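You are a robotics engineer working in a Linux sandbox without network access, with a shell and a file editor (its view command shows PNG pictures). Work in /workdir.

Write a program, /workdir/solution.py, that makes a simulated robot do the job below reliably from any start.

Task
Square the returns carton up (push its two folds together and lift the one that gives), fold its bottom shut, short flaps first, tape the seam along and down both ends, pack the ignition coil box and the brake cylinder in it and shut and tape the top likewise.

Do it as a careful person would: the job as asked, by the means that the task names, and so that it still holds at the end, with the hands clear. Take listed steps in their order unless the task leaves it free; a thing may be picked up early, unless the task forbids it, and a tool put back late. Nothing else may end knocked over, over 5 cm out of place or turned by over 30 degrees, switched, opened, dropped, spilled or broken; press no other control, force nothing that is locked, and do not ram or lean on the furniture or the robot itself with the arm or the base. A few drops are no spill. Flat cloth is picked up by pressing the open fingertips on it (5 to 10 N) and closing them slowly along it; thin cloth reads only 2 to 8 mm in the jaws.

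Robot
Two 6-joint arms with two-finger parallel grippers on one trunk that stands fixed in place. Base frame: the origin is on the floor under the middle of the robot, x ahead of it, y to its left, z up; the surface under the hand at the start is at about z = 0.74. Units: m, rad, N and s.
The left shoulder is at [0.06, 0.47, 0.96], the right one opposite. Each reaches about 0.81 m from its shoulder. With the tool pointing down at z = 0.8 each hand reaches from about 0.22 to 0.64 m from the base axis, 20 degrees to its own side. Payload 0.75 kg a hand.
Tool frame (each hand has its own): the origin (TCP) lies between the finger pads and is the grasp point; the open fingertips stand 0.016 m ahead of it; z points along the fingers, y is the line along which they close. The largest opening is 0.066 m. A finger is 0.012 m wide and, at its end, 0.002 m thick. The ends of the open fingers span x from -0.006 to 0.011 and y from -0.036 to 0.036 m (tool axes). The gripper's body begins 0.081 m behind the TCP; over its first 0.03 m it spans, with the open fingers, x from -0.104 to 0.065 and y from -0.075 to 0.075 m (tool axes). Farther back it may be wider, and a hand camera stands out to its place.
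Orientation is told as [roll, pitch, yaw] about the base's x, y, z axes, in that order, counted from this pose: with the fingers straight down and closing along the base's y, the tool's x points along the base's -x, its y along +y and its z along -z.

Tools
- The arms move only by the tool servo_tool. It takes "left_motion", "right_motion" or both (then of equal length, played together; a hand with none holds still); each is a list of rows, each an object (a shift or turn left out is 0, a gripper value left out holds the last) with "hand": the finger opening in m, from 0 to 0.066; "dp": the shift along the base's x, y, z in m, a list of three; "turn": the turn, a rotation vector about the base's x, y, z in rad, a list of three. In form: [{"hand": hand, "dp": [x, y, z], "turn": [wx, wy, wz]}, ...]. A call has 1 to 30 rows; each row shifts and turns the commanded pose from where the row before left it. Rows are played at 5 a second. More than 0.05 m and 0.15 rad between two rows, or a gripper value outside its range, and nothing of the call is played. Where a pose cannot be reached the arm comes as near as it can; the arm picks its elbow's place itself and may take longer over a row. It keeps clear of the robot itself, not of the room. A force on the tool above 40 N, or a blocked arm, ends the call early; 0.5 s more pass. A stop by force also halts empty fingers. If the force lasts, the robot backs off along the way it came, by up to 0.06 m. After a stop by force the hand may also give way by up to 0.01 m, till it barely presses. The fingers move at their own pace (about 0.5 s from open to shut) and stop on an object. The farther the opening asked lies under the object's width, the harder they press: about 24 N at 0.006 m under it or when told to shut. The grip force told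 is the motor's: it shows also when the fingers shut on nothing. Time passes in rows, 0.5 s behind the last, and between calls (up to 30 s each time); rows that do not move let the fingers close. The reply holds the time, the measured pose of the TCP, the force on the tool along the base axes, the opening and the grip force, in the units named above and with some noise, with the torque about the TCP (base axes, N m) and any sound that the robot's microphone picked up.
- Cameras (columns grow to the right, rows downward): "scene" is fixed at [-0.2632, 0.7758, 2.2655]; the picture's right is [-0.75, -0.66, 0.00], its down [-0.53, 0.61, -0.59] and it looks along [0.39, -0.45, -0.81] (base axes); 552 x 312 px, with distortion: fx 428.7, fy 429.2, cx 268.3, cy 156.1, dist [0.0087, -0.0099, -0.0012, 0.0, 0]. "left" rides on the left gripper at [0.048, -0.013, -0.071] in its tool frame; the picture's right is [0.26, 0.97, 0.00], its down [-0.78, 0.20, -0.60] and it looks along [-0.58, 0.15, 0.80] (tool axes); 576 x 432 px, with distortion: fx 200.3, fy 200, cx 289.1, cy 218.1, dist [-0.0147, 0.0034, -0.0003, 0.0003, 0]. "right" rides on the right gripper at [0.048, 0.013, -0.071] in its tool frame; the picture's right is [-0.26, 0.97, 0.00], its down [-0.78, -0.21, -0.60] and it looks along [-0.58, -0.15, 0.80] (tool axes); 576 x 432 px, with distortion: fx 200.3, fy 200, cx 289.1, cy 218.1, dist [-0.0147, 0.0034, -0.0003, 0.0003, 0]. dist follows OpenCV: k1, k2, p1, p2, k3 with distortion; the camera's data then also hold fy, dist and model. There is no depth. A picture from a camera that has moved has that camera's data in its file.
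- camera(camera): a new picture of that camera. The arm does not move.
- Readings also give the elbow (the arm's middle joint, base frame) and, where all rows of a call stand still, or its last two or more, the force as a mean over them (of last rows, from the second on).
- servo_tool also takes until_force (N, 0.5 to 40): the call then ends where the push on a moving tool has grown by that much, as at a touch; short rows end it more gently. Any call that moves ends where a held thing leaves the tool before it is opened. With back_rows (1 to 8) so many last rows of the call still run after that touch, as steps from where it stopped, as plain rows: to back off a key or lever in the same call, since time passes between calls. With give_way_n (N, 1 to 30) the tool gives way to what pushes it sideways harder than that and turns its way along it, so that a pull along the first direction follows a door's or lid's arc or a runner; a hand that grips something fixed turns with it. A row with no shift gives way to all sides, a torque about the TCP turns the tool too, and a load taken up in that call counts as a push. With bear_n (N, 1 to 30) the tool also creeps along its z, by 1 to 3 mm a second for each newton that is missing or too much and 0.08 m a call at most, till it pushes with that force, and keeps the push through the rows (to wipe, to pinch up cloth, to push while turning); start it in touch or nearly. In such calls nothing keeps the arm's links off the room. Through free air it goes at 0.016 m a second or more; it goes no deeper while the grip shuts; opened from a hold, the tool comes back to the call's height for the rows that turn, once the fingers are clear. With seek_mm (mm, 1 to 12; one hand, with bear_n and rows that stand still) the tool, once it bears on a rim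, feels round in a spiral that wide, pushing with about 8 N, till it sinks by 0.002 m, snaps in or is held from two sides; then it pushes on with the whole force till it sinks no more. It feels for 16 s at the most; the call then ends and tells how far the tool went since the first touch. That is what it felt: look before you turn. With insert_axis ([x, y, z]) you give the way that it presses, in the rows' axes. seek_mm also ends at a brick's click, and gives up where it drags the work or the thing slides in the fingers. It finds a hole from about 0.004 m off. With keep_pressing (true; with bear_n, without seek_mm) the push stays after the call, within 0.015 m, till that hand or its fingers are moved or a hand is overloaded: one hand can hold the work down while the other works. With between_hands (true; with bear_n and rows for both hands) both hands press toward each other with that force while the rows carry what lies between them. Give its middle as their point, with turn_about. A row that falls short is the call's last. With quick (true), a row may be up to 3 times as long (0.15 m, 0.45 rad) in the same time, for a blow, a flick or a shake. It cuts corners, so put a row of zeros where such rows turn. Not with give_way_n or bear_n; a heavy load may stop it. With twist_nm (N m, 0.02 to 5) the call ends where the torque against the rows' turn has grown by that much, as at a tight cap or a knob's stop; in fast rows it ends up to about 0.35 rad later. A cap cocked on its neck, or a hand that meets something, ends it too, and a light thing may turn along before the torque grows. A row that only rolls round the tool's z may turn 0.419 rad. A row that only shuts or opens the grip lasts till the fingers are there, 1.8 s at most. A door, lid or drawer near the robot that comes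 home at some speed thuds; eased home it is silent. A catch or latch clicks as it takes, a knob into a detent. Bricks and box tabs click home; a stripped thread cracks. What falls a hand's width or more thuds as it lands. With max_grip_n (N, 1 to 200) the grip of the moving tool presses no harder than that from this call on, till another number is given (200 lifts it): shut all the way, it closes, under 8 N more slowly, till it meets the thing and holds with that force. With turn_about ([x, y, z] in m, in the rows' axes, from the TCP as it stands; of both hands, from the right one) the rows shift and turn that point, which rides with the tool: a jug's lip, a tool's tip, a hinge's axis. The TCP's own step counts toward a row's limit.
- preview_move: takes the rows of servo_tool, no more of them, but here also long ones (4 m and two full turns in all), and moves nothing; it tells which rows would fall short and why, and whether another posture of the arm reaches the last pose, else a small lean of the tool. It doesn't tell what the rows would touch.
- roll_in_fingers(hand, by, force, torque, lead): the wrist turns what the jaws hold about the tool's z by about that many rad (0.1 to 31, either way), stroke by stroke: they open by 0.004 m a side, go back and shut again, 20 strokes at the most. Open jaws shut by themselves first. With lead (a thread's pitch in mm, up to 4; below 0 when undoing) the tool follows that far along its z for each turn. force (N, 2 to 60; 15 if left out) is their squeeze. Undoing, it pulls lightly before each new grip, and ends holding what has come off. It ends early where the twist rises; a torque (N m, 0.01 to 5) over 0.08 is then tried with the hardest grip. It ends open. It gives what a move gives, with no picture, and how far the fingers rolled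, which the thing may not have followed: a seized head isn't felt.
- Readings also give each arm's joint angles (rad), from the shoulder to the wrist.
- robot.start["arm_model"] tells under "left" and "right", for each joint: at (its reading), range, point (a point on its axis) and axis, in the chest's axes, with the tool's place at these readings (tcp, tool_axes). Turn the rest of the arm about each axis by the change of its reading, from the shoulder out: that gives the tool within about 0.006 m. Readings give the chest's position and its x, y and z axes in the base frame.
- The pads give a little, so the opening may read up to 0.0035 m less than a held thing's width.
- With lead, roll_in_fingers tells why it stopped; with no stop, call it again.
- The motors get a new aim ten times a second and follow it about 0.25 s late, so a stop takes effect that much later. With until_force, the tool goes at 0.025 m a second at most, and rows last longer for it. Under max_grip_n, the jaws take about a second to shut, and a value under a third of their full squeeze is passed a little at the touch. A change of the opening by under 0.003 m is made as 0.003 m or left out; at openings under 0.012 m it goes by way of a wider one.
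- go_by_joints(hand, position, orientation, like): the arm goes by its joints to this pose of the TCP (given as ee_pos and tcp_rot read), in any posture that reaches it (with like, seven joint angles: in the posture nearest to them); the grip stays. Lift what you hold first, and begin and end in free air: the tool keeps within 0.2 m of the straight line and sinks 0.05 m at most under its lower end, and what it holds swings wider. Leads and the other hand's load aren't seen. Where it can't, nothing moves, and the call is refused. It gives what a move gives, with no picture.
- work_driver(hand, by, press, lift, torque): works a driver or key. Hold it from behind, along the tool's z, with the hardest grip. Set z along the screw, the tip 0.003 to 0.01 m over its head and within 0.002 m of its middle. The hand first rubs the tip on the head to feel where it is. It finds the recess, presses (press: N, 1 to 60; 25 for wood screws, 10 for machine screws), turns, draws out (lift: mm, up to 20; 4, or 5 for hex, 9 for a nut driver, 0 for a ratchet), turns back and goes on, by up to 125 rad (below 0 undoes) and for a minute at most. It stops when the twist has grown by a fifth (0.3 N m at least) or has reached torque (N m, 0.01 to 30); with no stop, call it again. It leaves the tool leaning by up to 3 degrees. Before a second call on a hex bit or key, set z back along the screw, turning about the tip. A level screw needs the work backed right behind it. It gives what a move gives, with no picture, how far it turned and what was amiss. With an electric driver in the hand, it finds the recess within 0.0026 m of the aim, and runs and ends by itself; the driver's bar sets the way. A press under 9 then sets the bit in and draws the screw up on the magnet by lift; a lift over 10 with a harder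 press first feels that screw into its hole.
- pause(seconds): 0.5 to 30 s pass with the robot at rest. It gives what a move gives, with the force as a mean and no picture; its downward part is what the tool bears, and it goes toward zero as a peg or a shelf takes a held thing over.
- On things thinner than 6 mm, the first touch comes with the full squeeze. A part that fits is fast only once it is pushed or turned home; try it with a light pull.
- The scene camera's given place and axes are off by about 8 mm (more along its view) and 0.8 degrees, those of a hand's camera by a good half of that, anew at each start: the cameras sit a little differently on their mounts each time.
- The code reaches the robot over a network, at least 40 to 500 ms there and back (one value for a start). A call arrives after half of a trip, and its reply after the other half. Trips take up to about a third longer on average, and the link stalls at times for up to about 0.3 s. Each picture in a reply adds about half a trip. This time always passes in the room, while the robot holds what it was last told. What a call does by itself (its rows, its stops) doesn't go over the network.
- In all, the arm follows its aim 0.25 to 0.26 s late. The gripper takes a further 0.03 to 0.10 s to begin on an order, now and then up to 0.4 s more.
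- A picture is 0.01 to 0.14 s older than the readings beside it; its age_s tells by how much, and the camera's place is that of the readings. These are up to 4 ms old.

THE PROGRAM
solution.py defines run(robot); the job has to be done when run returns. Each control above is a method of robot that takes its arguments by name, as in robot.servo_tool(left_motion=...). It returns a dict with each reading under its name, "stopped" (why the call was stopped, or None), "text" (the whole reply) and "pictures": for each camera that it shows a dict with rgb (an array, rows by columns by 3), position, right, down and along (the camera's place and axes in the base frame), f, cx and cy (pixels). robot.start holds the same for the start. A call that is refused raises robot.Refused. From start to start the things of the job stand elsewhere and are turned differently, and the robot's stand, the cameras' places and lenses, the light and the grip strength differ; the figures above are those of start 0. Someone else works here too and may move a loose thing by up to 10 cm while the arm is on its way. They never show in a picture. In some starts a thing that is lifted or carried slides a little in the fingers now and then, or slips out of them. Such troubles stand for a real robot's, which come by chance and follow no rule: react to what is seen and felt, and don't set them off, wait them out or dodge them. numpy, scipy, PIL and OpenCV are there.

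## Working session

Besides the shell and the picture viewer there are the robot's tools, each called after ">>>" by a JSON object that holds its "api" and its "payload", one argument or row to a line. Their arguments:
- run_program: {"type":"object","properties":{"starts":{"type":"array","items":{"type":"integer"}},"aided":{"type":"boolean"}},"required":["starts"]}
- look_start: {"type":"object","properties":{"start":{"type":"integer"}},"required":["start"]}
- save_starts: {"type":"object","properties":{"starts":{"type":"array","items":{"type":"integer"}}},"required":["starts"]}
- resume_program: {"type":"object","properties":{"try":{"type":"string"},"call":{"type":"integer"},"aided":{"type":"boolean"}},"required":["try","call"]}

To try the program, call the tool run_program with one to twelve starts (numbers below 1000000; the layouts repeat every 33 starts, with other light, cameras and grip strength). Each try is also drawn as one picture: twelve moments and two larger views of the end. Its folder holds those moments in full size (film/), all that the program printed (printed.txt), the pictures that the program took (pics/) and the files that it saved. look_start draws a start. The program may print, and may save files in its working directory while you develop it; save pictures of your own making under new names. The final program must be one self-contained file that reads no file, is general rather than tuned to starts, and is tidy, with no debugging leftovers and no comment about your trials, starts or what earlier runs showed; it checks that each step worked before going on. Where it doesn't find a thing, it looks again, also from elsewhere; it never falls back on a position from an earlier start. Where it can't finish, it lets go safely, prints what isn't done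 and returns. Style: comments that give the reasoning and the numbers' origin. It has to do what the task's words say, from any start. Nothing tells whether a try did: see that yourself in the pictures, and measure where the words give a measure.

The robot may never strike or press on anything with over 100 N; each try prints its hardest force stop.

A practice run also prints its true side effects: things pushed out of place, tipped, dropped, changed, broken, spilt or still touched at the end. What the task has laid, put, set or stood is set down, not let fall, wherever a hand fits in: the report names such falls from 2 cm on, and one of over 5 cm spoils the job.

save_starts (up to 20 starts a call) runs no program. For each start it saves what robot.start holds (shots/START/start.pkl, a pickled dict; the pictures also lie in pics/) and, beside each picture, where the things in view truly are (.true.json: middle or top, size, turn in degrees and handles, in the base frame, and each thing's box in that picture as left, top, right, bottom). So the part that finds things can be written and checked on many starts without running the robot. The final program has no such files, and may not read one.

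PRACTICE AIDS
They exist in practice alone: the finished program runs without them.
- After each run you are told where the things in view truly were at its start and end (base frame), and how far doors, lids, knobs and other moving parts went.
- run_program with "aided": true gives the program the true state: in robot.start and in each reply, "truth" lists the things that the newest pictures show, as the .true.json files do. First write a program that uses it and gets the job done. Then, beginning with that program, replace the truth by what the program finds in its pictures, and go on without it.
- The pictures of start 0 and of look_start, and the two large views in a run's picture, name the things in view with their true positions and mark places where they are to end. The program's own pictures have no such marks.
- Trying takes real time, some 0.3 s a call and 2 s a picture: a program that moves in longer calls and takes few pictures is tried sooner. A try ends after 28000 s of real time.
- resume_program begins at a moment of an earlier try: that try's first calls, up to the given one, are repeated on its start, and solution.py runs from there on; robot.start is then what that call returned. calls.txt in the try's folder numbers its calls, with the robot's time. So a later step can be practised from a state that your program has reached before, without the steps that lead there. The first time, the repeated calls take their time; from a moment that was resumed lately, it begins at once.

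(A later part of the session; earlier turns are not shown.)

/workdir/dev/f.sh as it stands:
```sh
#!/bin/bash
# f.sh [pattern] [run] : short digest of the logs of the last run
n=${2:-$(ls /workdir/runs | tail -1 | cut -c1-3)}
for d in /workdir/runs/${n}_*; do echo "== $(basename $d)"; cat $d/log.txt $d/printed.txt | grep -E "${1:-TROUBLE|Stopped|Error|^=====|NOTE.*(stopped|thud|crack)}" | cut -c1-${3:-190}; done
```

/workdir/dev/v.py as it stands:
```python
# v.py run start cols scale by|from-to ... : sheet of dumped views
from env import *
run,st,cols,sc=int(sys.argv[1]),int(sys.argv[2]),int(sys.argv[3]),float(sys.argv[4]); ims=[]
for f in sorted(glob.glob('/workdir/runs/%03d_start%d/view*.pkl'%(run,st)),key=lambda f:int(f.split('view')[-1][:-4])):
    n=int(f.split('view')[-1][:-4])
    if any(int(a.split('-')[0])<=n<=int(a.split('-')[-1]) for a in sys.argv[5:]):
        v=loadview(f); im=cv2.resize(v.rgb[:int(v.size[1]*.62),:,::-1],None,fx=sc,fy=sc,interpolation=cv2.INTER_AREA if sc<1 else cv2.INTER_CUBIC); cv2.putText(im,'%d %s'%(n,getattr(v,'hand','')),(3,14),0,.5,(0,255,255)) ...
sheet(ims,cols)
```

>>> {"api": "run_program", "payload": {
  "starts": [2,3,14,16,19,23,30,13],
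  "aided": true
}}

```text
start 2: the program ran to its end; ended at 2089 s after 819 calls; force stops 0; side effects: none; picture: runs/096_start2/film.png
truly, at the start (base frame, m): ignition coil box middle [0.499, 0.161, 0.767], turned -40.0 degrees; returns carton inside top [0.268, -0.162, 0.828], turned -71.0 degrees; brake cylinder middle [0.626, 0.211, 0.763], turned 146.0 degrees; returns carton front top flap middle [0.399, -0.117, 0.742], turned to 0.0 degrees (shut 90.0, open 0.0); returns carton left top flap middle [0.384, -0.085, 0.749], turned to 0.0 degrees (shut 90.0, open 0.0); returns carton left wall middle [0.299, -0.115, 0.749], turned to 2.0 degrees (shut 90.0, open 0.0); returns carton back top flap middle [0.454, -0.278, 0.752], turned to 0.0 degrees (shut 90.0, open 0.0); returns carton back wall middle [0.365, -0.308, 0.752], turned to 178.0 degrees (shut 90.0, open 0.0); returns carton front bottom flap middle [0.221, -0.178, 0.742], turned to 0.0 degrees (shut 90.0, open 0.0); returns carton left bottom flap middle [0.214, -0.144, 0.749], turned to 0.0 degrees (shut 90.0, open 0.0); returns carton back bottom flap middle [0.277, -0.339, 0.752], turned to 0.0 degrees (shut 90.0, open 0.0); carton leaflet middle [0.65, -0.244, 0.873], turned -77.0 degrees
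truly, at the end (base frame, m): returns carton middle [0.469, -0.157, 0.792], turned -78.0 degrees; returns carton right top flap middle [0.402, -0.251, 0.836], turned to 93.8 degrees (shut 90.0, open 0.0); returns carton right wall middle [0.41, -0.293, 0.792], turned to 90.8 degrees (shut 90.0, open 0.0); returns carton back top flap middle [0.341, -0.182, 0.843], turned to 90.6 degrees (shut 90.0, open 0.0); returns carton front top flap middle [0.427, -0.166, 0.843], turned to 90.4 degrees (shut 90.0, open 0.0); returns carton back wall middle [0.299, -0.192, 0.792], turned to 89.2 degrees (shut 90.0, open 0.0); returns carton left top flap middle [0.367, -0.097, 0.834], turned to 97.3 degrees (shut 90.0, open 0.0); carton leaflet middle [0.65, -0.244, 0.873], turned -77.0 degrees
truly, parts that move: returns carton front top flap turns from 90 (shut) to 0 (open) degrees: 0 at the start, -50.6 to 90.6 on the way, 90.4 at the end; returns carton left top flap turns from 90 (shut) to 0 (open) degrees: 0 at the start, 0 to 159.8 on the way, 97.3 at the end; returns carton left wall turns from 90 (shut) to 0 (open) degrees: 2 at the start, 2 to 135 on the way, 90.8 at the end; returns carton back top flap turns from 90 (shut) to 0 (open) degrees: 0 at the start, -45.3 to 90.6 on the way, 90.6 at the end; returns carton back wall turns from 90 (shut) to 0 (open) degrees: 178 at the start, 45 to 178 on the way, 89.2 at the end; returns carton front bottom flap turns from 90 (shut) to 0 (open) degrees: 0 at the start, 0 to 90.6 on the way, 90 at the end; returns carton left bottom flap turns from 90 (shut) to 0 (open) degrees: 0 at the start, 0 to 159.2 on the way, 89.7 at the end; returns carton back bottom flap turns from 90 (shut) to 0 (open) degrees: 0 at the start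, -0.2 to 90.6 on the way, 90 at the end

start 3: the program ran to its end; ended at 1801 s after 783 calls; force stops 1, the hardest at 40 N; side effects: none; picture: runs/096_start3/film.png
truly, at the start (base frame, m): ignition coil box middle [0.704, 0.193, 0.767], turned -130.0 degrees; returns carton inside top [0.321, -0.162, 0.828], turned -94.0 degrees; brake cylinder middle [0.317, 0.132, 0.763], turned -172.0 degrees; returns carton left wall middle [0.368, -0.13, 0.749], turned to 2.0 degrees (shut 90.0, open 0.0); returns carton back wall middle [0.353, -0.335, 0.752], turned to 178.0 degrees (shut 90.0, open 0.0); returns carton front bottom flap middle [0.272, -0.159, 0.742], turned to 0.0 degrees (shut 90.0, open 0.0); returns carton left bottom flap middle [0.278, -0.124, 0.749], turned to 0.0 degrees (shut 90.0, open 0.0); returns carton back bottom flap middle [0.26, -0.328, 0.752], turned to 0.0 degrees (shut 90.0, open 0.0); returns carton front top flap middle [0.459, -0.172, 0.742], turned to 0.0 degrees (shut 90.0, open 0.0); returns carton left top flap middle [0.458, -0.137, 0.749], turned to 0.0 degrees (shut 90.0, open 0.0); returns carton back top flap middle [0.447, -0.342, 0.752], turned to 0.0 degrees (shut 90.0, open 0.0); carton leaflet middle [0.726, -0.273, 0.873], turned -89.0 degrees
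truly, at the end (base frame, m): returns carton middle [0.447, -0.158, 0.792], turned -81.0 degrees; returns carton right top flap middle [0.373, -0.25, 0.835], turned to 95.3 degrees (shut 90.0, open 0.0); returns carton right wall middle [0.38, -0.292, 0.792], turned to 89.6 degrees (shut 90.0, open 0.0); returns carton back top flap middle [0.318, -0.179, 0.843], turned to 90.6 degrees (shut 90.0, open 0.0); returns carton front top flap middle [0.404, -0.165, 0.843], turned to 90.5 degrees (shut 90.0, open 0.0); returns carton back wall middle [0.276, -0.186, 0.792], turned to 90.4 degrees (shut 90.0, open 0.0); returns carton left top flap middle [0.349, -0.094, 0.834], turned to 96.9 degrees (shut 90.0, open 0.0)
truly, parts that move: returns carton left wall turns from 90 (shut) to 0 (open) degrees: 2 at the start, 2 to 135 on the way, 89.6 at the end; returns carton back wall turns from 90 (shut) to 0 (open) degrees: 178 at the start, 45 to 178 on the way, 90.4 at the end; returns carton front bottom flap turns from 90 (shut) to 0 (open) degrees: 0 at the start, 0 to 90.7 on the way, 90 at the end; returns carton left bottom flap turns from 90 (shut) to 0 (open) degrees: 0 at the start, 0 to 158.6 on the way, 89.7 at the end; returns carton back bottom flap turns from 90 (shut) to 0 (open) degrees: 0 at the start, 0 to 90.7 on the way, 90 at the end; returns carton front top flap turns from 90 (shut) to 0 (open) degrees: 0 at the start, -47.1 to 90.8 on the way, 90.5 at the end; returns carton left top flap turns from 90 (shut) to 0 (open) degrees: 0 at the start, 0 to 159.7 on the way, 96.9 at the end; returns carton back top flap turns from 90 (shut) to 0 (open) degrees: 0 at the start, -39.1 to 90.7 on the way, 90.6 at the end

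start 14: the program ran to its end; ended at 1036 s after 417 calls; force stops 0; side effects: returns gun is still touched; picture: runs/096_start14/film.png
truly, at the start (base frame, m): returns carton middle [0.429, -0.169, 0.742], turned -68.0 degrees; ignition coil box middle [0.628, 0.156, 0.767], turned -136.0 degrees; returns carton inside top [0.387, -0.186, 0.828], turned -68.0 degrees; brake cylinder middle [0.501, 0.225, 0.763], turned 86.0 degrees; returns carton left bottom flap middle [0.332, -0.17, 0.749], turned to 0.0 degrees (shut 90.0, open 0.0); returns carton front bottom flap middle [0.341, -0.204, 0.742], turned to 0.0 degrees (shut 90.0, open 0.0); returns carton left wall middle [0.416, -0.137, 0.749], turned to 2.0 degrees (shut 90.0, open 0.0); returns carton back bottom flap middle [0.404, -0.362, 0.752], turned to 0.0 degrees (shut 90.0, open 0.0); returns carton back wall middle [0.492, -0.327, 0.752], turned to 178.0 degrees (shut 90.0, open 0.0); returns carton left top flap middle [0.499, -0.103, 0.749], turned to 0.0 degrees (shut 90.0, open 0.0); returns carton front top flap middle [0.516, -0.135, 0.742], turned to 0.0 degrees (shut 90.0, open 0.0); returns carton back top flap middle [0.579, -0.292, 0.752], turned to 0.0 degrees (shut 90.0, open 0.0)
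truly, at the end (base frame, m): returns carton middle [0.25, -0.291, 0.876], turned -105.0 degrees; ignition coil box middle [0.628, 0.156, 0.767], turned -136.0 degrees; returns carton inside top [0.333, -0.313, 0.921], turned -105.0 degrees; brake cylinder middle [0.501, 0.225, 0.763], turned 86.0 degrees; red tape gun middle [0.356, -0.101, 1.012], turned -58.0 degrees; returns carton left bottom flap middle [0.354, -0.237, 0.919], turned to 95.8 degrees (shut 90.0, open 0.0); returns carton left wall middle [0.365, -0.196, 0.876], turned to 89.8 degrees (shut 90.0, open 0.0); returns carton front bottom flap middle [0.291, -0.302, 0.927], turned to 90.6 degrees (shut 90.0, open 0.0); returns carton back bottom flap middle [0.375, -0.325, 0.927], turned to 90.6 degrees (shut 90.0, open 0.0); returns carton left top flap middle [0.365, -0.196, 0.787], turned to 0.0 degrees (shut 90.0, open 0.0); returns carton front top flap middle [0.249, -0.29, 0.783], turned to -0.5 degrees (shut 90.0, open 0.0); returns carton right bottom flap middle [0.313, -0.39, 0.918], turned to 97.2 degrees (shut 90.0, open 0.0); returns carton back wall middle [0.417, -0.336, 0.876], turned to 90.2 degrees (shut 90.0, open 0.0)
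truly, parts that move: returns carton left bottom flap turns from 90 (shut) to 0 (open) degrees: 0 at the start, 0 to 157 on the way, 95.8 at the end; returns carton front bottom flap turns from 90 (shut) to 0 (open) degrees: 0 at the start, 0 to 90.7 on the way, 90.6 at the end; returns carton left wall turns from 90 (shut) to 0 (open) degrees: 2 at the start, 2 to 135 on the way, 89.8 at the end; returns carton back bottom flap turns from 90 (shut) to 0 (open) degrees: 0 at the start, -0.1 to 90.7 on the way, 90.6 at the end; returns carton back wall turns from 90 (shut) to 0 (open) degrees: 178 at the start, 45 to 178 on the way, 90.2 at the end; returns carton left top flap turns from 90 (shut) to 0 (open) degrees: 0 at the start, 0 to 0 on the way, 0 at the end; returns carton front top flap turns from 90 (shut) to 0 (open) degrees: 0 at the start, -0.5 to 2 on the way, -0.5 at the end; returns carton back top flap turns from 90 (shut) to 0 (open) degrees: 0 at the start, -1.1 to 1.8 on the way, 0.8 at the end
Stopped, since no clear way for the right hand to [ 0.45 -0.55  1.15]. Not done: shutting and taping the bottom, turning it upright, spreading the top flaps, packing the brake cylinder, packing the ignition coil box, shutting and taping the top

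start 16: the program ran to its end; ended at 922 s after 461 calls; force stops 1, the hardest at 40 N; side effects: none; picture: runs/096_start16/film.png
truly, at the start (base frame, m): returns carton middle [0.256, -0.053, 0.742], turned -85.0 degrees; ignition coil box middle [0.55, 0.165, 0.767], turned -19.0 degrees; returns carton inside top [0.211, -0.057, 0.828], turned -85.0 degrees; brake cylinder middle [0.437, 0.29, 0.763], turned 60.0 degrees; returns carton back top flap middle [0.365, -0.213, 0.752], turned to 0.0 degrees (shut 90.0, open 0.0); returns carton front top flap middle [0.349, -0.044, 0.742], turned to 0.0 degrees (shut 90.0, open 0.0); returns carton back wall middle [0.272, -0.222, 0.752], turned to 178.0 degrees (shut 90.0, open 0.0); carton leaflet middle [0.566, -0.284, 0.873], turned -97.0 degrees; returns carton left top flap middle [0.342, -0.009, 0.749], turned to 0.0 degrees (shut 90.0, open 0.0); returns carton left wall middle [0.252, -0.018, 0.749], turned to 2.0 degrees (shut 90.0, open 0.0); returns carton back bottom flap middle [0.178, -0.231, 0.752], turned to 0.0 degrees (shut 90.0, open 0.0); returns carton left bottom flap middle [0.163, -0.026, 0.749], turned to 0.0 degrees (shut 90.0, open 0.0)
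truly, at the end (base frame, m): returns carton middle [0.354, -0.032, 0.742], turned -102.0 degrees; ignition coil box middle [0.55, 0.165, 0.767], turned -19.0 degrees; returns carton inside top [0.31, -0.023, 0.828], turned -102.0 degrees; brake cylinder middle [0.5, 0.278, 0.763], turned -4.0 degrees; carton leaflet middle [0.568, -0.285, 0.873], turned -97.0 degrees; returns carton right top flap middle [0.398, -0.252, 0.745], turned to 0.8 degrees (shut 90.0, open 0.0); returns carton right wall middle [0.31, -0.233, 0.745], turned to 2.0 degrees (shut 90.0, open 0.0); returns carton back top flap middle [0.41, -0.218, 0.752], turned to -1.0 degrees (shut 90.0, open 0.0); returns carton back wall middle [0.318, -0.198, 0.752], turned to 178.0 degrees (shut 90.0, open 0.0); returns carton back bottom flap middle [0.226, -0.178, 0.752], turned to -0.1 degrees (shut 90.0, open 0.0); red tape gun middle [0.516, -0.666, 0.769], turned 14.0 degrees
truly, parts that move: returns carton back top flap turns from 90 (shut) to 0 (open) degrees: 0 at the start, -1.1 to 0.1 on the way, -1 at the end; returns carton front top flap turns from 90 (shut) to 0 (open) degrees: 0 at the start, 0 to 0.8 on the way, 0.8 at the end; returns carton back wall turns from 90 (shut) to 0 (open) degrees: 178 at the start, 171.7 to 178 on the way, 178 at the end; returns carton left top flap turns from 90 (shut) to 0 (open) degrees: 0 at the start, -0.8 to 0.2 on the way, -0.8 at the end; returns carton left wall turns from 90 (shut) to 0 (open) degrees: 2 at the start, 2 to 8.3 on the way, 2 at the end; returns carton back bottom flap turns from 90 (shut) to 0 (open) degrees: 0 at the start, -0.2 to 10.2 on the way, -0.1 at the end; returns carton left bottom flap turns from 90 (shut) to 0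 (open) degrees: 0 at the start, -2.7 to 0 on the way, -1 at the end; returns carton front bottom flap turns from 90 (shut) to 0 (open) degrees: 0 at the start, 0 to 3.5 on the way, 1 at the end
Stopped, since a move was cut short (stopped in row 2 (right hand): the force on the tool passed its limit at 40 N (the readings are from after the stop); the commanded pose is now the measured one). Not done: squaring the carton, standing it bottom up, shutting and taping the bottom, turning it upright, spreading the top flaps, packing the brake cylinder, packing the ignition coil box, shutting and taping the top

start 19: the program ran to its end; ended at 2065 s after 885 calls; force stops 0; side effects: none; picture: runs/096_start19/film.png
truly, at the start (base frame, m): returns carton middle [0.302, -0.115, 0.742], turned -90.0 degrees; ignition coil box middle [0.446, 0.272, 0.767], turned 111.0 degrees; returns carton inside top [0.257, -0.115, 0.828], turned -90.0 degrees; brake cylinder middle [0.289, 0.209, 0.763], turned -92.0 degrees; returns carton left wall middle [0.302, -0.08, 0.749], turned to 2.0 degrees (shut 90.0, open 0.0); returns carton left top flap middle [0.392, -0.08, 0.749], turned to 0.0 degrees (shut 90.0, open 0.0); returns carton front top flap middle [0.396, -0.115, 0.742], turned to 0.0 degrees (shut 90.0, open 0.0); returns carton left bottom flap middle [0.212, -0.08, 0.749], turned to 0.0 degrees (shut 90.0, open 0.0); returns carton front bottom flap middle [0.208, -0.115, 0.742], turned to 0.0 degrees (shut 90.0, open 0.0); returns carton back wall middle [0.302, -0.285, 0.752], turned to 178.0 degrees (shut 90.0, open 0.0); returns carton back top flap middle [0.396, -0.285, 0.752], turned to 0.0 degrees (shut 90.0, open 0.0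); returns carton back bottom flap middle [0.208, -0.285, 0.752], turned to 0.0 degrees (shut 90.0, open 0.0); carton leaflet middle [0.632, -0.2, 0.873], turned -90.0 degrees
truly, at the end (base frame, m): returns carton middle [0.445, -0.176, 0.792], turned -85.0 degrees; returns carton right top flap middle [0.365, -0.265, 0.836], turned to 94.7 degrees (shut 90.0, open 0.0); returns carton right wall middle [0.369, -0.308, 0.792], turned to 88.4 degrees (shut 90.0, open 0.0); returns carton back top flap middle [0.315, -0.192, 0.843], turned to 90.4 degrees (shut 90.0, open 0.0); returns carton front top flap middle [0.402, -0.18, 0.843], turned to 90.4 degrees (shut 90.0, open 0.0); returns carton back wall middle [0.272, -0.196, 0.792], turned to 91.6 degrees (shut 90.0, open 0.0); red tape gun middle [0.546, -0.476, 0.767], turned 4.0 degrees; returns carton left top flap middle [0.352, -0.108, 0.836], turned to 94.3 degrees (shut 90.0, open 0.0); carton leaflet middle [0.632, -0.2, 0.873], turned -90.0 degrees
truly, parts that move: returns carton left wall turns from 90 (shut) to 0 (open) degrees: 2 at the start, 2 to 135 on the way, 88.4 at the end; returns carton left top flap turns from 90 (shut) to 0 (open) degrees: 0 at the start, 0 to 154.9 on the way, 94.3 at the end; returns carton front top flap turns from 90 (shut) to 0 (open) degrees: 0 at the start, -45.6 to 90.4 on the way, 90.4 at the end; returns carton left bottom flap turns from 90 (shut) to 0 (open) degrees: 0 at the start, 0 to 159.9 on the way, 89.7 at the end; returns carton front bottom flap turns from 90 (shut) to 0 (open) degrees: 0 at the start, 0 to 90.5 on the way, 90 at the end; returns carton back wall turns from 90 (shut) to 0 (open) degrees: 178 at the start, 45 to 178 on the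 way, 91.6 at the end; returns carton back top flap turns from 90 (shut) to 0 (open) degrees: 0 at the start, -41.4 to 90.5 on the way, 90.4 at the end; returns carton back bottom flap turns from 90 (shut) to 0 (open) degrees: 0 at the start, -0.3 to 90.5 on the way, 90 at the end
Stopped, since the tape gun is not found. Not done: shutting and taping the top

start 23: the program ran to its end; ended at 1673 s after 738 calls; force stops 0; side effects: none; picture: runs/096_start23/film.png
truly, at the start (base frame, m): returns carton middle [0.426, -0.123, 0.742], turned -108.0 degrees; ignition coil box middle [0.729, 0.248, 0.767], turned 86.0 degrees; returns carton inside top [0.383, -0.11, 0.828], turned -108.0 degrees; brake cylinder middle [0.355, 0.277, 0.763], turned 159.0 degrees; returns carton front bottom flap middle [0.336, -0.094, 0.742], turned to 0.0 degrees (shut 90.0, open 0.0); returns carton left bottom flap middle [0.351, -0.062, 0.749], turned to 0.0 degrees (shut 90.0, open 0.0); returns carton left wall middle [0.437, -0.09, 0.749], turned to 2.0 degrees (shut 90.0, open 0.0); returns carton back bottom flap middle [0.284, -0.256, 0.752], turned to 0.0 degrees (shut 90.0, open 0.0); returns carton back wall middle [0.373, -0.285, 0.752], turned to 178.0 degrees (shut 90.0, open 0.0); returns carton left top flap middle [0.522, -0.118, 0.749], turned to 0.0 degrees (shut 90.0, open 0.0); returns carton front top flap middle [0.515, -0.153, 0.742], turned to 0.0 degrees (shut 90.0, open 0.0); returns carton back top flap middle [0.462, -0.314, 0.752], turned to 0.0 degrees (shut 90.0, open 0.0); carton leaflet middle [0.741, -0.206, 0.873], turned -92.0 degrees
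truly, at the end (base frame, m): returns carton middle [0.478, -0.138, 0.792], turned -77.0 degrees; returns carton right top flap middle [0.411, -0.232, 0.837], turned to 93.4 degrees (shut 90.0, open 0.0); returns carton right wall middle [0.419, -0.274, 0.792], turned to 91.0 degrees (shut 90.0, open 0.0); returns carton back top flap middle [0.35, -0.164, 0.843], turned to 90.5 degrees (shut 90.0, open 0.0); returns carton front top flap middle [0.435, -0.147, 0.843], turned to 90.4 degrees (shut 90.0, open 0.0); returns carton back wall middle [0.307, -0.173, 0.792], turned to 89.0 degrees (shut 90.0, open 0.0); red tape gun middle [0.487, -0.566, 0.769], turned -2.0 degrees; returns carton left top flap middle [0.374, -0.079, 0.834], turned to 96.7 degrees (shut 90.0, open 0.0)
truly, parts that move: returns carton front bottom flap turns from 90 (shut) to 0 (open) degrees: 0 at the start, 0 to 90.5 on the way, 90 at the end; returns carton left bottom flap turns from 90 (shut) to 0 (open) degrees: 0 at the start, 0 to 160.3 on the way, 89.7 at the end; returns carton left wall turns from 90 (shut) to 0 (open) degrees: 2 at the start, 2 to 135 on the way, 91 at the end; returns carton back bottom flap turns from 90 (shut) to 0 (open) degrees: 0 at the start, 0 to 90.5 on the way, 90 at the end; returns carton back wall turns from 90 (shut) to 0 (open) degrees: 178 at the start, 45 to 178 on the way, 89 at the end; returns carton left top flap turns from 90 (shut) to 0 (open) degrees: 0 at the start, 0 to 159.5 on the way, 96.7 at the end; returns carton front top flap turns from 90 (shut) to 0 (open) degrees: 0 at the start, -43.4 to 90.5 on the way, 90.4 at the end; returns carton back top flap turns from 90 (shut) to 0 (open) degrees: 0 at the start, -42.9 to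 90.6 on the way, 90.5 at the end

start 30: the program ran to its end; ended at 1713 s after 756 calls; force stops 0; side effects: none; picture: runs/096_start30/film.png
truly, at the start (base frame, m): returns carton middle [0.302, -0.215, 0.742], turned -90.0 degrees; ignition coil box middle [0.549, 0.153, 0.767], turned -67.0 degrees; returns carton inside top [0.257, -0.215, 0.828], turned -90.0 degrees; brake cylinder middle [0.341, 0.135, 0.763], turned -44.0 degrees; returns carton left wall middle [0.302, -0.18, 0.749], turned to 2.0 degrees (shut 90.0, open 0.0); returns carton left top flap middle [0.392, -0.18, 0.749], turned to 0.0 degrees (shut 90.0, open 0.0); returns carton front top flap middle [0.396, -0.215, 0.742], turned to 0.0 degrees (shut 90.0, open 0.0); returns carton left bottom flap middle [0.212, -0.18, 0.749], turned to 0.0 degrees (shut 90.0, open 0.0); returns carton front bottom flap middle [0.208, -0.215, 0.742], turned to 0.0 degrees (shut 90.0, open 0.0); returns carton back wall middle [0.302, -0.385, 0.752], turned to 178.0 degrees (shut 90.0, open 0.0); returns carton back top flap middle [0.396, -0.385, 0.752], turned to 0.0 degrees (shut 90.0, open 0.0); returns carton back bottom flap middle [0.208, -0.385, 0.752], turned to 0.0 degrees (shut 90.0, open 0.0); carton leaflet middle [0.632, -0.3, 0.873], turned -90.0 degrees
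truly, at the end (base frame, m): returns carton middle [0.448, -0.188, 0.792], turned -87.0 degrees; returns carton right top flap middle [0.365, -0.275, 0.836], turned to 94.6 degrees (shut 90.0, open 0.0); returns carton right wall middle [0.369, -0.317, 0.792], turned to 88.1 degrees (shut 90.0, open 0.0); returns carton back top flap middle [0.318, -0.201, 0.843], turned to 90.4 degrees (shut 90.0, open 0.0); returns carton front top flap middle [0.405, -0.191, 0.843], turned to 90.3 degrees (shut 90.0, open 0.0); returns carton back wall middle [0.275, -0.203, 0.792], turned to 91.9 degrees (shut 90.0, open 0.0); returns carton left top flap middle [0.359, -0.117, 0.836], turned to 94.0 degrees (shut 90.0, open 0.0); carton leaflet middle [0.633, -0.3, 0.873], turned -90.0 degrees
truly, parts that move: returns carton left wall turns from 90 (shut) to 0 (open) degrees: 2 at the start, 2 to 135 on the way, 88.1 at the end; returns carton left top flap turns from 90 (shut) to 0 (open) degrees: 0 at the start, 0 to 154.6 on the way, 94 at the end; returns carton front top flap turns from 90 (shut) to 0 (open) degrees: 0 at the start, -45.5 to 90.4 on the way, 90.3 at the end; returns carton left bottom flap turns from 90 (shut) to 0 (open) degrees: 0 at the start, 0 to 156.2 on the way, 89.7 at the end; returns carton front bottom flap turns from 90 (shut) to 0 (open) degrees: 0 at the start, 0 to 90.5 on the way, 90 at the end; returns carton back wall turns from 90 (shut) to 0 (open) degrees: 178 at the start, 45 to 178 on the way, 91.9 at the end; returns carton back top flap turns from 90 (shut) to 0 (open) degrees: 0 at the start, -39.5 to 90.4 on the way, 90.4 at the end; returns carton back bottom flap turns from 90 (shut) to 0 (open) degrees: 0 at the start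, 0 to 90.5 on the way, 90 at the end

start 13: the program ran to its end; ended at 866 s after 377 calls; force stops 0; side effects: returns is still touched; returns front top is still touched; returns gun is still touched; picture: runs/096_start13/film.png
truly, at the start (base frame, m): returns carton middle [0.32, -0.142, 0.742], turned -67.0 degrees; ignition coil box middle [0.422, 0.237, 0.767], turned -5.0 degrees; returns carton inside top [0.28, -0.16, 0.828], turned -67.0 degrees; brake cylinder middle [0.287, 0.197, 0.763], turned -78.0 degrees; returns carton back wall middle [0.388, -0.298, 0.752], turned to 178.0 degrees (shut 90.0, open 0.0); returns carton back top flap middle [0.474, -0.26, 0.752], turned to 0.0 degrees (shut 90.0, open 0.0); returns carton back bottom flap middle [0.302, -0.335, 0.752], turned to 0.0 degrees (shut 90.0, open 0.0); carton leaflet middle [0.601, -0.096, 0.873], turned -72.0 degrees; returns carton front top flap middle [0.406, -0.104, 0.742], turned to 0.0 degrees (shut 90.0, open 0.0); returns carton left wall middle [0.306, -0.11, 0.749], turned to 2.0 degrees (shut 90.0, open 0.0); returns carton left top flap middle [0.389, -0.074, 0.749], turned to 0.0 degrees (shut 90.0, open 0.0); returns carton front bottom flap middle [0.234, -0.179, 0.742], turned to 0.0 degrees (shut 90.0, open 0.0); returns carton left bottom flap middle [0.224, -0.145, 0.749], turned to 0.0 degrees (shut 90.0, open 0.0)
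truly, at the end (base frame, m): returns carton middle [0.207, -0.295, 0.876], turned -105.0 degrees; ignition coil box middle [0.524, 0.337, 0.767], turned 0.0 degrees; returns carton inside top [0.291, -0.317, 0.921], turned -105.0 degrees; brake cylinder middle [0.476, 0.228, 0.763], turned 93.0 degrees; red tape gun middle [0.326, -0.113, 1.015], turned -69.0 degrees; returns carton left bottom flap middle [0.311, -0.243, 0.92], turned to 94.6 degrees (shut 90.0, open 0.0); returns carton front bottom flap middle [0.249, -0.306, 0.927], turned to 90.4 degrees (shut 90.0, open 0.0); returns carton left wall middle [0.323, -0.201, 0.876], turned to 89.0 degrees (shut 90.0, open 0.0); returns carton back bottom flap middle [0.332, -0.332, 0.927], turned to 90.4 degrees (shut 90.0, open 0.0); returns carton right bottom flap middle [0.271, -0.395, 0.92], turned to 94.2 degrees (shut 90.0, open 0.0); returns carton back wall middle [0.374, -0.343, 0.876], turned to 91.0 degrees (shut 90.0, open 0.0); returns carton right wall middle [0.259, -0.436, 0.876], turned to 89.0 degrees (shut 90.0, open 0.0); returns carton back top flap middle [0.374, -0.343, 0.783], turned to 0.7 degrees (shut 90.0, open 0.0); returns carton right top flap middle [0.258, -0.436, 0.787], turned to -0.0 degrees (shut 90.0, open 0.0); carton leaflet middle [0.601, -0.096, 0.873], turned -72.0 degrees
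truly, parts that move: returns carton back wall turns from 90 (shut) to 0 (open) degrees: 178 at the start, 45 to 178 on the way, 91 at the end; returns carton back top flap turns from 90 (shut) to 0 (open) degrees: 0 at the start, -1 to 5.3 on the way, 0.7 at the end; returns carton back bottom flap turns from 90 (shut) to 0 (open) degrees: 0 at the start, -1.2 to 90.5 on the way, 90.4 at the end; returns carton front top flap turns from 90 (shut) to 0 (open) degrees: 0 at the start, -3.4 to 1.9 on the way, -0.7 at the end; returns carton left wall turns from 90 (shut) to 0 (open) degrees: 2 at the start, 2 to 135 on the way, 89 at the end; returns carton left top flap turns from 90 (shut) to 0 (open) degrees: 0 at the start, 0 to 0 on the way, 0 at the end; returns carton front bottom flap turns from 90 (shut) to 0 (open) degrees: 0 at the start, 0 to 90.6 on the way, 90.4 at the end; returns carton left bottom flap turns from 90 (shut) to 0 (open) degrees: 0 at the start, 0 to 156.6 on the way, 94.6 at the end
Stopped, since no clear way for the right hand to [ 0.45 -0.55  1.15]. Not done: shutting and taping the bottom, turning it upright, spreading the top flaps, packing the brake cylinder, packing the ignition coil box, shutting and taping the top
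```

```bash
cd /workdir/dev; ./f.sh 'TROUBLE|NOTE.*(stopped|thud|crack)' 096 150 | cut -c1-150; for s in 13 14; do echo == $s; grep -E 'anchor|tape_seam|roll |rip|snap|see_grasp \[|model' ../runs/096_start$s/loud.txt | tail -32 | cut -c1-175 | sed -E 's/w0 //; s/ b:.*//' ; done
```

```text
== 096_start13
!! TROUBLE lay_strip the tape does not stick
!! TROUBLE lay_strip no clear way for the right hand to [ 0.45 -0.55  1.15]
!! TROUBLE lay_strip no clear way for the right hand to [ 0.45 -0.55  1.15]
!! TROUBLE lay_strip no clear way for the right hand to [ 0.45 -0.55  1.15]
== 096_start14
!! TROUBLE lay_strip the tape does not stick
!! TROUBLE lay_strip no clear way for the right hand to [ 0.45 -0.55  1.15]
!! TROUBLE lay_strip no clear way for the right hand to [ 0.45 -0.55  1.15]
!! TROUBLE lay_strip no clear way for the right hand to [ 0.45 -0.55  1.15]
== 096_start16
!! TROUBLE get_bearings the tape gun is not found
  NOTE #427 ['stopped in row 2 (right hand): the force on the tool passed its limit at 40 N'] w 0,0
!! TROUBLE square_up a move was cut short (stopped in row 2 (right hand): the force on the tool passed its limit at 40 N (the readings are from after 
  NOTE #436 ['heard: thud']
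== 096_start19
!! TROUBLE pack the ignition coil box is not between the fingers
  NOTE #570 ['heard: thud', 'stopped in row 5 (left hand): the held thing left the tool'] w 28,0
!! TROUBLE pack a move was cut short (stopped in row 5 (left hand): the held thing left the tool; the commanded pose is now the measured one)
  NOTE #791 ['heard: thud', 'stopped in row 21 (right hand): the held thing left the tool'] w 0,0
!! TROUBLE return_gun a move was cut short (stopped in row 21 (right hand): the held thing left the tool; the commanded pose is now the measured one)
!! TROUBLE return_gun the tape gun is not found
!! TROUBLE return_gun the tape gun is not found
!! TROUBLE return_gun the tape gun is not found
== 096_start2
!! TROUBLE pack the brake cylinder is not between the fingers
== 096_start23
== 096_start3
  NOTE #536 ['stopped in row 3 (left hand): the force on the tool passed its limit at 40 N'] w 49,0
!! TROUBLE pack a move was cut short (stopped in row 3 (left hand): the force on the tool passed its limit at 40 N (the readings are from after the st
== 096_start30
== 13
- lay_strip #304 t709
   model  c(320,-200,873) y8.8 W90.3 [ 0  0  0  0 52 91 54 92] | true l(298,-78,876) W90.3
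  see_grasp [ 36.8 -10.6  -4.9   0.7] 0.76
#336 tack>roll R(334,-318,1196) e1,1,0 F5,3,2 w22 p36.1 s0.1 tip 1,-3,7 w21.6 roller 1,-72,31 th72
      heard: rip
#337 tack>roll R(332,-320,1183) e-1,-1,2 F2,1,9 w22 p36.0 s-0.3 tip 1,-4,7 w21.6 roller 0,-73,18 th72
      heard: rip
#338 tack>roll R(337,-353,1183) e-2,0,2 F1,2,6 w22 p35.6 s1.7 tip 0,-3,7 w21.6 roller -1,-104,17 th71
#339 tack>roll R(344,-386,1180) e0,0,-1 F3,0,-2 w22 p36.0 s0.7 tip 0,-3,7 w21.6 roller -2,-139,14 th72
#340 tack>roll R(344,-385,1156) e1,-1,1 F5,-2,2 w22 p35.6 s0.4 tip 1,-2,7 w21.6 roller 3,-141,-9 th72
      heard: snap
#341 tack>roll R(343,-383,1144) e0,-2,-1 F5,-3,0 w22 p35.4 s-0.2 tip 0,-3,6 w21.6 roller 2,-143,-23 th73
- lay_strip #344 t801
   model  c(318,-200,873) y9.0 W90.4 [ 0  0  0  0 90 91 89 92] | true l(299,-78,876) W90.5
  see_grasp [ 36.5 -13.7  -4.4   0.4] 0.74
#355 anchor>travel L(235,-153,976) e-3,1,0 F0,-1,2 c(316,-198,876) y8.3 W90.5
#356 tape_seam>anchor L(237,-155,949) e-2,0,2 F0,-5,6 c(318,-199,876) y8.2 W90.5
#357 tape_seam>anchor L(237,-157,949) e-2,-2,8 F-3,-4,31 c(318,-200,876) y8.3 W90.5
#358 tape_seam>fly R(279,2,1130) e-3,-1,0 F-2,-13,-10 w22 p35.7 s-0.1 tip -1,-3,7 w21.6 roller -3,165,-39 th92
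      heard: rip
#359 tape_seam>roll R(287,-11,1127) e3,0,-1 F4,17,2 w22 p35.8 s0.4 tip 0,-4,8 w21.6 roller 1,136,-38 th96
#360 tape_seam>roll R(281,-12,1127) e-3,0,-1 F-3,-9,-11 w22 p35.1 s5.9 tip -2,-4,7 w22.5 roller -3,136,-40 th96
#361 tape_seam>roll R(281,-12,1127) e-4,1,-1 F-3,-4,-10 w23 p34.8 s6.4 tip -1,-4,8 w22.8 roller -2,137,-40 th96
#362 tape_seam>roll R(281,-11,1127) e-3,1,-1 F-2,0,-7 w23 p35.0 s6.7 tip -1,-4,8 w22.8 roller -3,137,-40 th96
#363 tape_seam>roll R(280,-11,1127) e-5,2,-1 F-4,-6,-12 w23 p35.2 s6.6 tip -3,-4,7 w23.0 roller -4,135,-40 th96
!! TROUBLE lay_strip the tape does not stick
- lay_strip #367 t853
!! TROUBLE lay_strip no clear way for the right hand to [ 0.45 -0.55  1.15]
- lay_strip #370 t856
!! TROUBLE lay_strip no clear way for the right hand to [ 0.45 -0.55  1.15]
- lay_strip #373 t860
!! TROUBLE lay_strip no clear way for the right hand to [ 0.45 -0.55  1.15]
== 14
- lay_strip #341 t863
   model  c(380,-191,874) y12.7 W88.2 [-1  3  2  3 53 92 51 91] | true c(378,-185,876) y12.6 W89.9
  see_grasp [41.3 -8.6 -7.6  0.2] 0.69
#373 tack>roll R(400,-310,1196) e1,-1,0 F6,2,0 w22 p41.2 s-0.2 tip 1,-4,-1 w21.7 roller 5,-72,30 th72
      heard: rip
#374 tack>roll R(397,-311,1182) e-1,-2,2 F1,-1,8 w22 p42.0 s0.0 tip 1,-3,-1 w21.7 roller 1,-72,17 th72
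      heard: rip
#375 tack>roll R(404,-344,1182) e-2,-1,2 F-1,0,0 w22 p41.3 s1.2 tip 1,-4,-1 w21.7 roller 1,-108,16 th72
#376 tack>roll R(412,-376,1178) e-2,-1,-2 F-3,1,-7 w22 p41.3 s0.2 tip 0,-4,-2 w21.7 roller 1,-139,11 th72
#377 tack>roll R(413,-374,1154) e0,-2,0 F7,0,0 w22 p41.4 s0.8 tip 0,-4,-2 w21.7 roller 4,-135,-12 th71
#378 tack>roll R(412,-371,1142) e-1,-1,-2 F6,-1,0 w22 p41.4 s-0.8 tip 0,-3,-2 w21.7 roller 2,-141,-26 th73
- lay_strip #381 t961
      heard: snap
   model  c(379,-189,874) y12.1 W90.1 [ 0  3  1  3 89 92 89 91] | true c(380,-185,876) y12.6 W89.8
  see_grasp [40.3 -8.9 -6.8 -0.8] 0.66
#392 anchor>travel L(298,-148,979) e1,0,2 F0,0,1 l(354,-66,876) W89.8
#393 tape_seam>anchor L(299,-148,948) e2,0,-1 F1,-10,8 l(354,-68,876) W89.8
#394 tape_seam>anchor L(299,-148,948) e2,0,6 F-1,-2,29 l(354,-68,876) W89.8
#395 tape_seam>fly R(327,11,1128) e-2,1,2 F-3,-12,-10 w22 p40.7 s-0.2 tip 2,-2,1 w21.7 roller -4,166,-39 th92
      heard: rip
#396 tape_seam>roll R(332,-4,1121) e0,-1,-3 F3,12,-1 w22 p40.7 s1.2 tip 3,-2,1 w21.7 roller -3,138,-42 th95
#397 tape_seam>roll R(330,-4,1121) e-3,1,-3 F-4,-5,-8 w23 p40.6 s6.5 tip 2,-2,1 w22.7 roller -4,139,-43 th95
#398 tape_seam>roll R(329,-3,1121) e-4,2,-3 F-3,-4,-8 w23 p41.1 s6.4 tip 1,-3,1 w22.7 roller -6,138,-43 th95
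#399 tape_seam>roll R(328,-3,1122) e-4,2,-3 F-4,-5,-8 w23 p40.6 s7.3 tip 1,-3,2 w23.1 roller -5,141,-44 th95
#400 tape_seam>roll R(328,-5,1122) e-4,0,-2 F-4,-6,-10 w24 p41.9 s8.2 tip 1,-3,1 w23.8 roller -10,139,-44 th95
!! TROUBLE lay_strip the tape does not stick
- lay_strip #404 t1018
!! TROUBLE lay_strip no clear way for the right hand to [ 0.45 -0.55  1.15]
- lay_strip #408 t1022
!! TROUBLE lay_strip no clear way for the right hand to [ 0.45 -0.55  1.15]
- lay_strip #412 t1028
!! TROUBLE lay_strip no clear way for the right hand to [ 0.45 -0.55  1.15]
```

```bash
cd /workdir; grep -E 'put_gun_back|hang_gun|take_gun R|tilt_gun R|gun_aside|find tape|see_grasp \[' runs/096_start19/loud.txt | cut -c1-150 | tail -42 | grep -v tilt_gun; grep -E '^79[01] ' runs/096_start19/calls.txt | cut -c1-200; grep -E 'leaflet foot' runs/094_start7/log.txt runs/096_start19/log.txt; cd dev; python3 v.py 96 19 3 .9 795-815
```

```text
#392 return_gun>put_gun_back R(436,-678,779) e3,-2,2 F-5,2,2 w22 p-63.8 s-0.3 tip 12,2,-5 w22.0 roller 220,-586,-156 th177
#393 put_gun_back>settle R(435,-678,777) e2,-2,0 F-4,3,3 w22 p-64.3 s-0.8 tip 12,2,-6 w21.6 roller 218,-588,-159 th177
#394 put_gun_back>settle R(435,-677,777) e2,-1,0 F-1,0,1 w22 p-64.7 s-0.8 tip 13,2,-5 w21.6 roller 218,-585,-157 th180
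#395 return_gun>put_gun_back R(436,-679,775) e3,-3,6 F-3,0,11 w22 p-65.3 s-0.8 tip 13,1,-6 w21.6 roller 220,-584,-153 th-174
#396 return_gun>put_gun_back R(436,-679,775) e3,-3,6 F0,0,1 w50 r(338,-310,876) W88.6 b:r94 t:
#397 return_gun>put_gun_back R(433,-673,858) e-1,3,-1 F1,-1,-4 w50 r(338,-310,876) W88.6 b:r94 t:
  find tape gun [ 0.4365 -0.6793  1.0359] 0.82
  find tape gun [ 0.4361 -0.681   1.4456] 0.85
#719 ready_gun>take_gun R(445,-679,821) e1,2,-1 F2,-1,2 w50 r(368,-305,792) W88.5 b:r90 t:r94
#721 ready_gun>take_gun R(441,-681,782) e-3,0,0 F1,-1,3 w50 b: t:r94
#722 ready_gun>take_gun R(440,-681,775) e-4,0,-2 F-2,1,3 w50 b: t:r94
#724 ready_gun>take_gun R(443,-681,776) e-1,0,-1 F-4,1,2 w22 b: t:r94
#725 ready_gun>take_gun R(448,-678,895) e4,3,-2 F2,0,-9 w22 p-34.3 s-0.2 tip 17,1,1 w22.0 roller 219,-549,-72 th96
#731 gun_aside>travel R(455,-550,1151) e5,0,1 F2,-1,-8 w22 p38.8 s0.7 tip 2,2,7 w21.6 roller 51,-413,67 th90
  see_grasp [ 39.4  -8.7 -10.9   0.1] 0.67
#749 gun_aside>travel R(451,-553,1151) e1,-3,1 F-6,2,-8 w22 p40.3 s-1.3 tip 2,1,7 w21.6 roller 40,-415,68 th91
  see_grasp [40.2 -9.6 -9.9 -1.4] 0.65
#790 put_gun_back>hang_gun R(400,-610,1080) e0,0,0 F-8,3,-8 w22 p15.9 s0.3 tip -4,2,3 w22.0 roller -157,-445,34 th85
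#791 return_gun>put_gun_back R(570,-675,1027) e0,0,0 F-2,1,0 w0 p-37.8 s-17.4 tip 200,-155,251 w0.0 roller 260,-409,-68 th-171
  find tape gun [ 0.4576 -0.4751 10.5668] 0.41
  find tape gun [ 0.4598 -0.4627  2.8751] 0.23
  find tape gun [ 0.4602 -0.4632  2.8157] 0.22
  find tape gun [ 0.4584 -0.4717  7.4821] 0.44
  find tape gun [ 0.4595 -0.4631  4.08  ] 0.24
  find tape gun [ 0.4596 -0.4633  2.9305] 0.22
  find tape gun [   0.4577   -0.4622 -177.6094] 0.0
  find tape gun [ 0.4613 -0.4614  2.4672] 0.23
  find tape gun [ 0.4576 -0.4733  9.6665] 0.43
  find tape gun [ 0.4595 -0.4626  3.1349] 0.24
  find tape gun [ 0.4599 -0.4635  3.1564] 0.23
  find tape gun [   0.4576   -0.4617 -177.726 ] 0.0
  find tape gun [ 0.4608 -0.4615  2.7463] 0.25
  find tape gun [ 0.458  -0.4721  9.2959] 0.42
  find tape gun [ 0.4594 -0.4627  3.4751] 0.23
  find tape gun [ 0.4598 -0.4628  2.7354] 0.22
  find tape gun [   0.4578   -0.4621 -177.9715] -0.0
  find tape gun [ 0.4615 -0.4617  2.452 ] 0.25
790 1844.2 s servo_tool
791 1849.8 s servo_tool
runs/094_start7/log.txt:  leaflet foot [ 0.64  -0.095 -2.   ] 400.0
runs/096_start19/log.txt:  leaflet foot [ 0.546 -0.195  1.   ] 398.0
```

View /workdir/view/a.png

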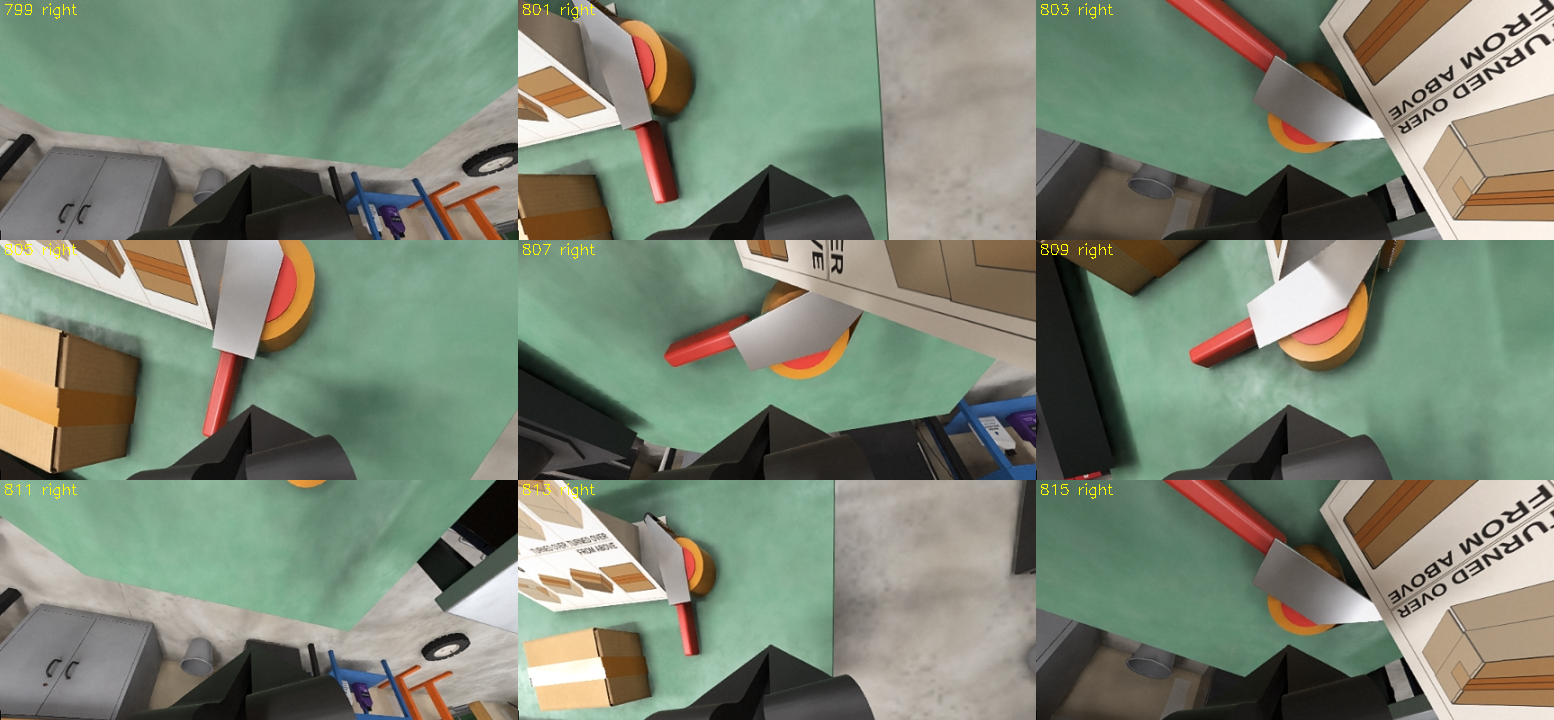

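```bash
cd /workdir; grep -v -E 'look>travel|park>travel|settle|touch|retreat|see_carton [01]' runs/096_start16/loud.txt | awk '/===== 3 /,0' | sed -E 's/w0 //g; s/ b:.*//; s/\[[- 0-9]*\] \| true/true/' | cut -c1-150 | grep -E 'model|^-|TROUBLE|NOTE|drag_flat L|drag_flat R' | awk 'NR<34' | awk '!/drag_flat/ || (++k%5==3)'; grep -E 'leaflet foot|survey tape|find tape' runs/096_start16/log.txt; grep -B6 -A3 'NOTE #536' runs/096_start3/loud.txt | cut -c1-160; grep 'plan ign' runs/096_start3/log.txt;  grep -B5 'not between' runs/096_start2/loud.txt runs/096_start19/loud.txt | grep move_part | cut -c16-160 | sed -n '1p;5p;6p;10p'
```

```text
- square_up #180 t363
   model  c(262,-143,747) y5.0 W1.8 true l(252,-18,749) W2
#196 square_up>drag_flat L(396,29,767) e-1,-7,0 F-9,6,13 w66 R(301,-272,768) e-2,1,0 F-6,-6,8 w66 l(354,-11,749) W2
- square_up #198 t403
   model  c(334,-134,748) y-9.4 W2.6 true l(354,-11,749) W2
#215 square_up>drag_flat L(355,42,768) e-3,-1,0 F6,-11,4 w66 R(303,-276,768) e1,-3,1 F-3,-7,11 w65 l(350,5,749) W2
- square_up #217 t435
   model  c(329,-117,747) y-10.0 W2.3 true l(351,7,749) W2
- square_up #245 t490
   model  c(330,-139,747) y-6.3 W2.0 true l(343,-14,749) W2
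#262 square_up>drag_flat L(358,43,771) e0,0,2 F5,-12,3 w66 R(304,-272,767) e2,0,0 F-2,-6,12 w65 l(355,5,751) W2
- square_up #264 t526
   model  c(331,-117,748) y-11.4 W2.4 true l(355,5,749) W2
- square_up #292 t581
   model  c(325,-142,747) y-8.5 W2.2 true l(344,-17,749) W2
#308 square_up>drag_flat L(357,45,767) e-1,2,-1 F4,-10,5 w66 R(304,-271,769) e2,1,1 F-4,-8,16 w65 l(353,6,749) W2
- square_up #310 t615
  leaflet foot [ 0.47 -0.28 -7.  ] 380.0
  survey tape gun [ 0.3678 -0.838  71.2536] -0.96
  find tape gun [ 0.492 -0.46  30.   ] 0.0
  find tape gun [ 0.509 -0.468 50.   ] 0.0
  leaflet foot [ 0.47  -0.275 -8.   ] 380.0
  survey tape gun [ 0.4226 -0.7106 14.4536] 0.75
#530 move_part>settle L(614,269,872) e1,0,-2 F0,1,0 w66 i(609,268,767)y-130 b(329,-40,771)y179
#531 pack>move_part L(611,268,789) e-2,-1,2 F1,-1,3 w66 i(609,268,767)y-130 b(329,-40,771)y179
#532 pack>move_part L(610,268,781) e-3,-1,-3 F-13,4,1 w66 i(609,268,767)y-130 b(329,-40,771)y179
#533 pack>move_part L(611,268,782) e-2,-1,-2 F-9,2,4 w49 i(608,268,768)y-130 b(329,-40,771)y179
#534 pack>move_part L(611,268,782) e-2,-1,-2 F-7,4,4 w49 i(609,268,768)y-130 b(329,-40,771)y179
#535 pack>move_part L(613,268,870) e0,-1,-4 F-8,3,-7 w49 i(609,268,856)y-130 b(329,-40,771)y179
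  NOTE #536 ['stopped in row 3 (left hand): the force on the tool passed its limit at 40 N'] w 49,0
#536 set_down>travel L(588,243,873) e0,0,0 F-1,2,-3 w49 i(584,244,858)y-135 b(329,-40,771)y179
!! TROUBLE pack a move was cut short (stopped in row 3 (left hand): the force on the tool passed its limit at 40 N (the readings are from after the stop); the c
#537 retreat>retreat L(592,246,878) e4,3,5 F2,-1,-5 w49 i(588,246,863)y-135 b(329,-40,771)y179
  plan ignition coil box [ 0.708   0.1953 50.9581] None
  plan ignition coil box [ 0.708   0.1953 50.9581] None
  plan ignition coil box [ 0.613   0.269  50.1874] (array([ 0.3304,  0.0173, -1.5536]), np.float64(0.014), array([ 0.,  0., -1.]))
  plan ignition coil box [ 0.616   0.2692 50.4575] (array([ 0.3304,  0.0171, -1.5467]), np.float64(0.0141), array([ 0.,  0., -1.]))
/loud.txt-#465 pack>move_part L(618,212,771) e-3,-3,-1 F-12,6,2 w50 i(481,262,767)y90 b(639,129,763)y150
/loud.txt-#469 pack>move_part L(616,232,861) e2,2,1 F0,-1,-5 w50 i(481,262,767)y90 b(639,129,763)y150
9/loud.txt-#534 pack>move_part L(520,342,782) e-3,-1,-2 F-4,1,2 w66 i(422,343,767)y-179 b(329,-46,771)y175
9/loud.txt-#538 pack>move_part L(525,343,876) e2,0,2 F1,-1,-4 w66 i(422,343,767)y-179 b(329,-46,771)y175
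```

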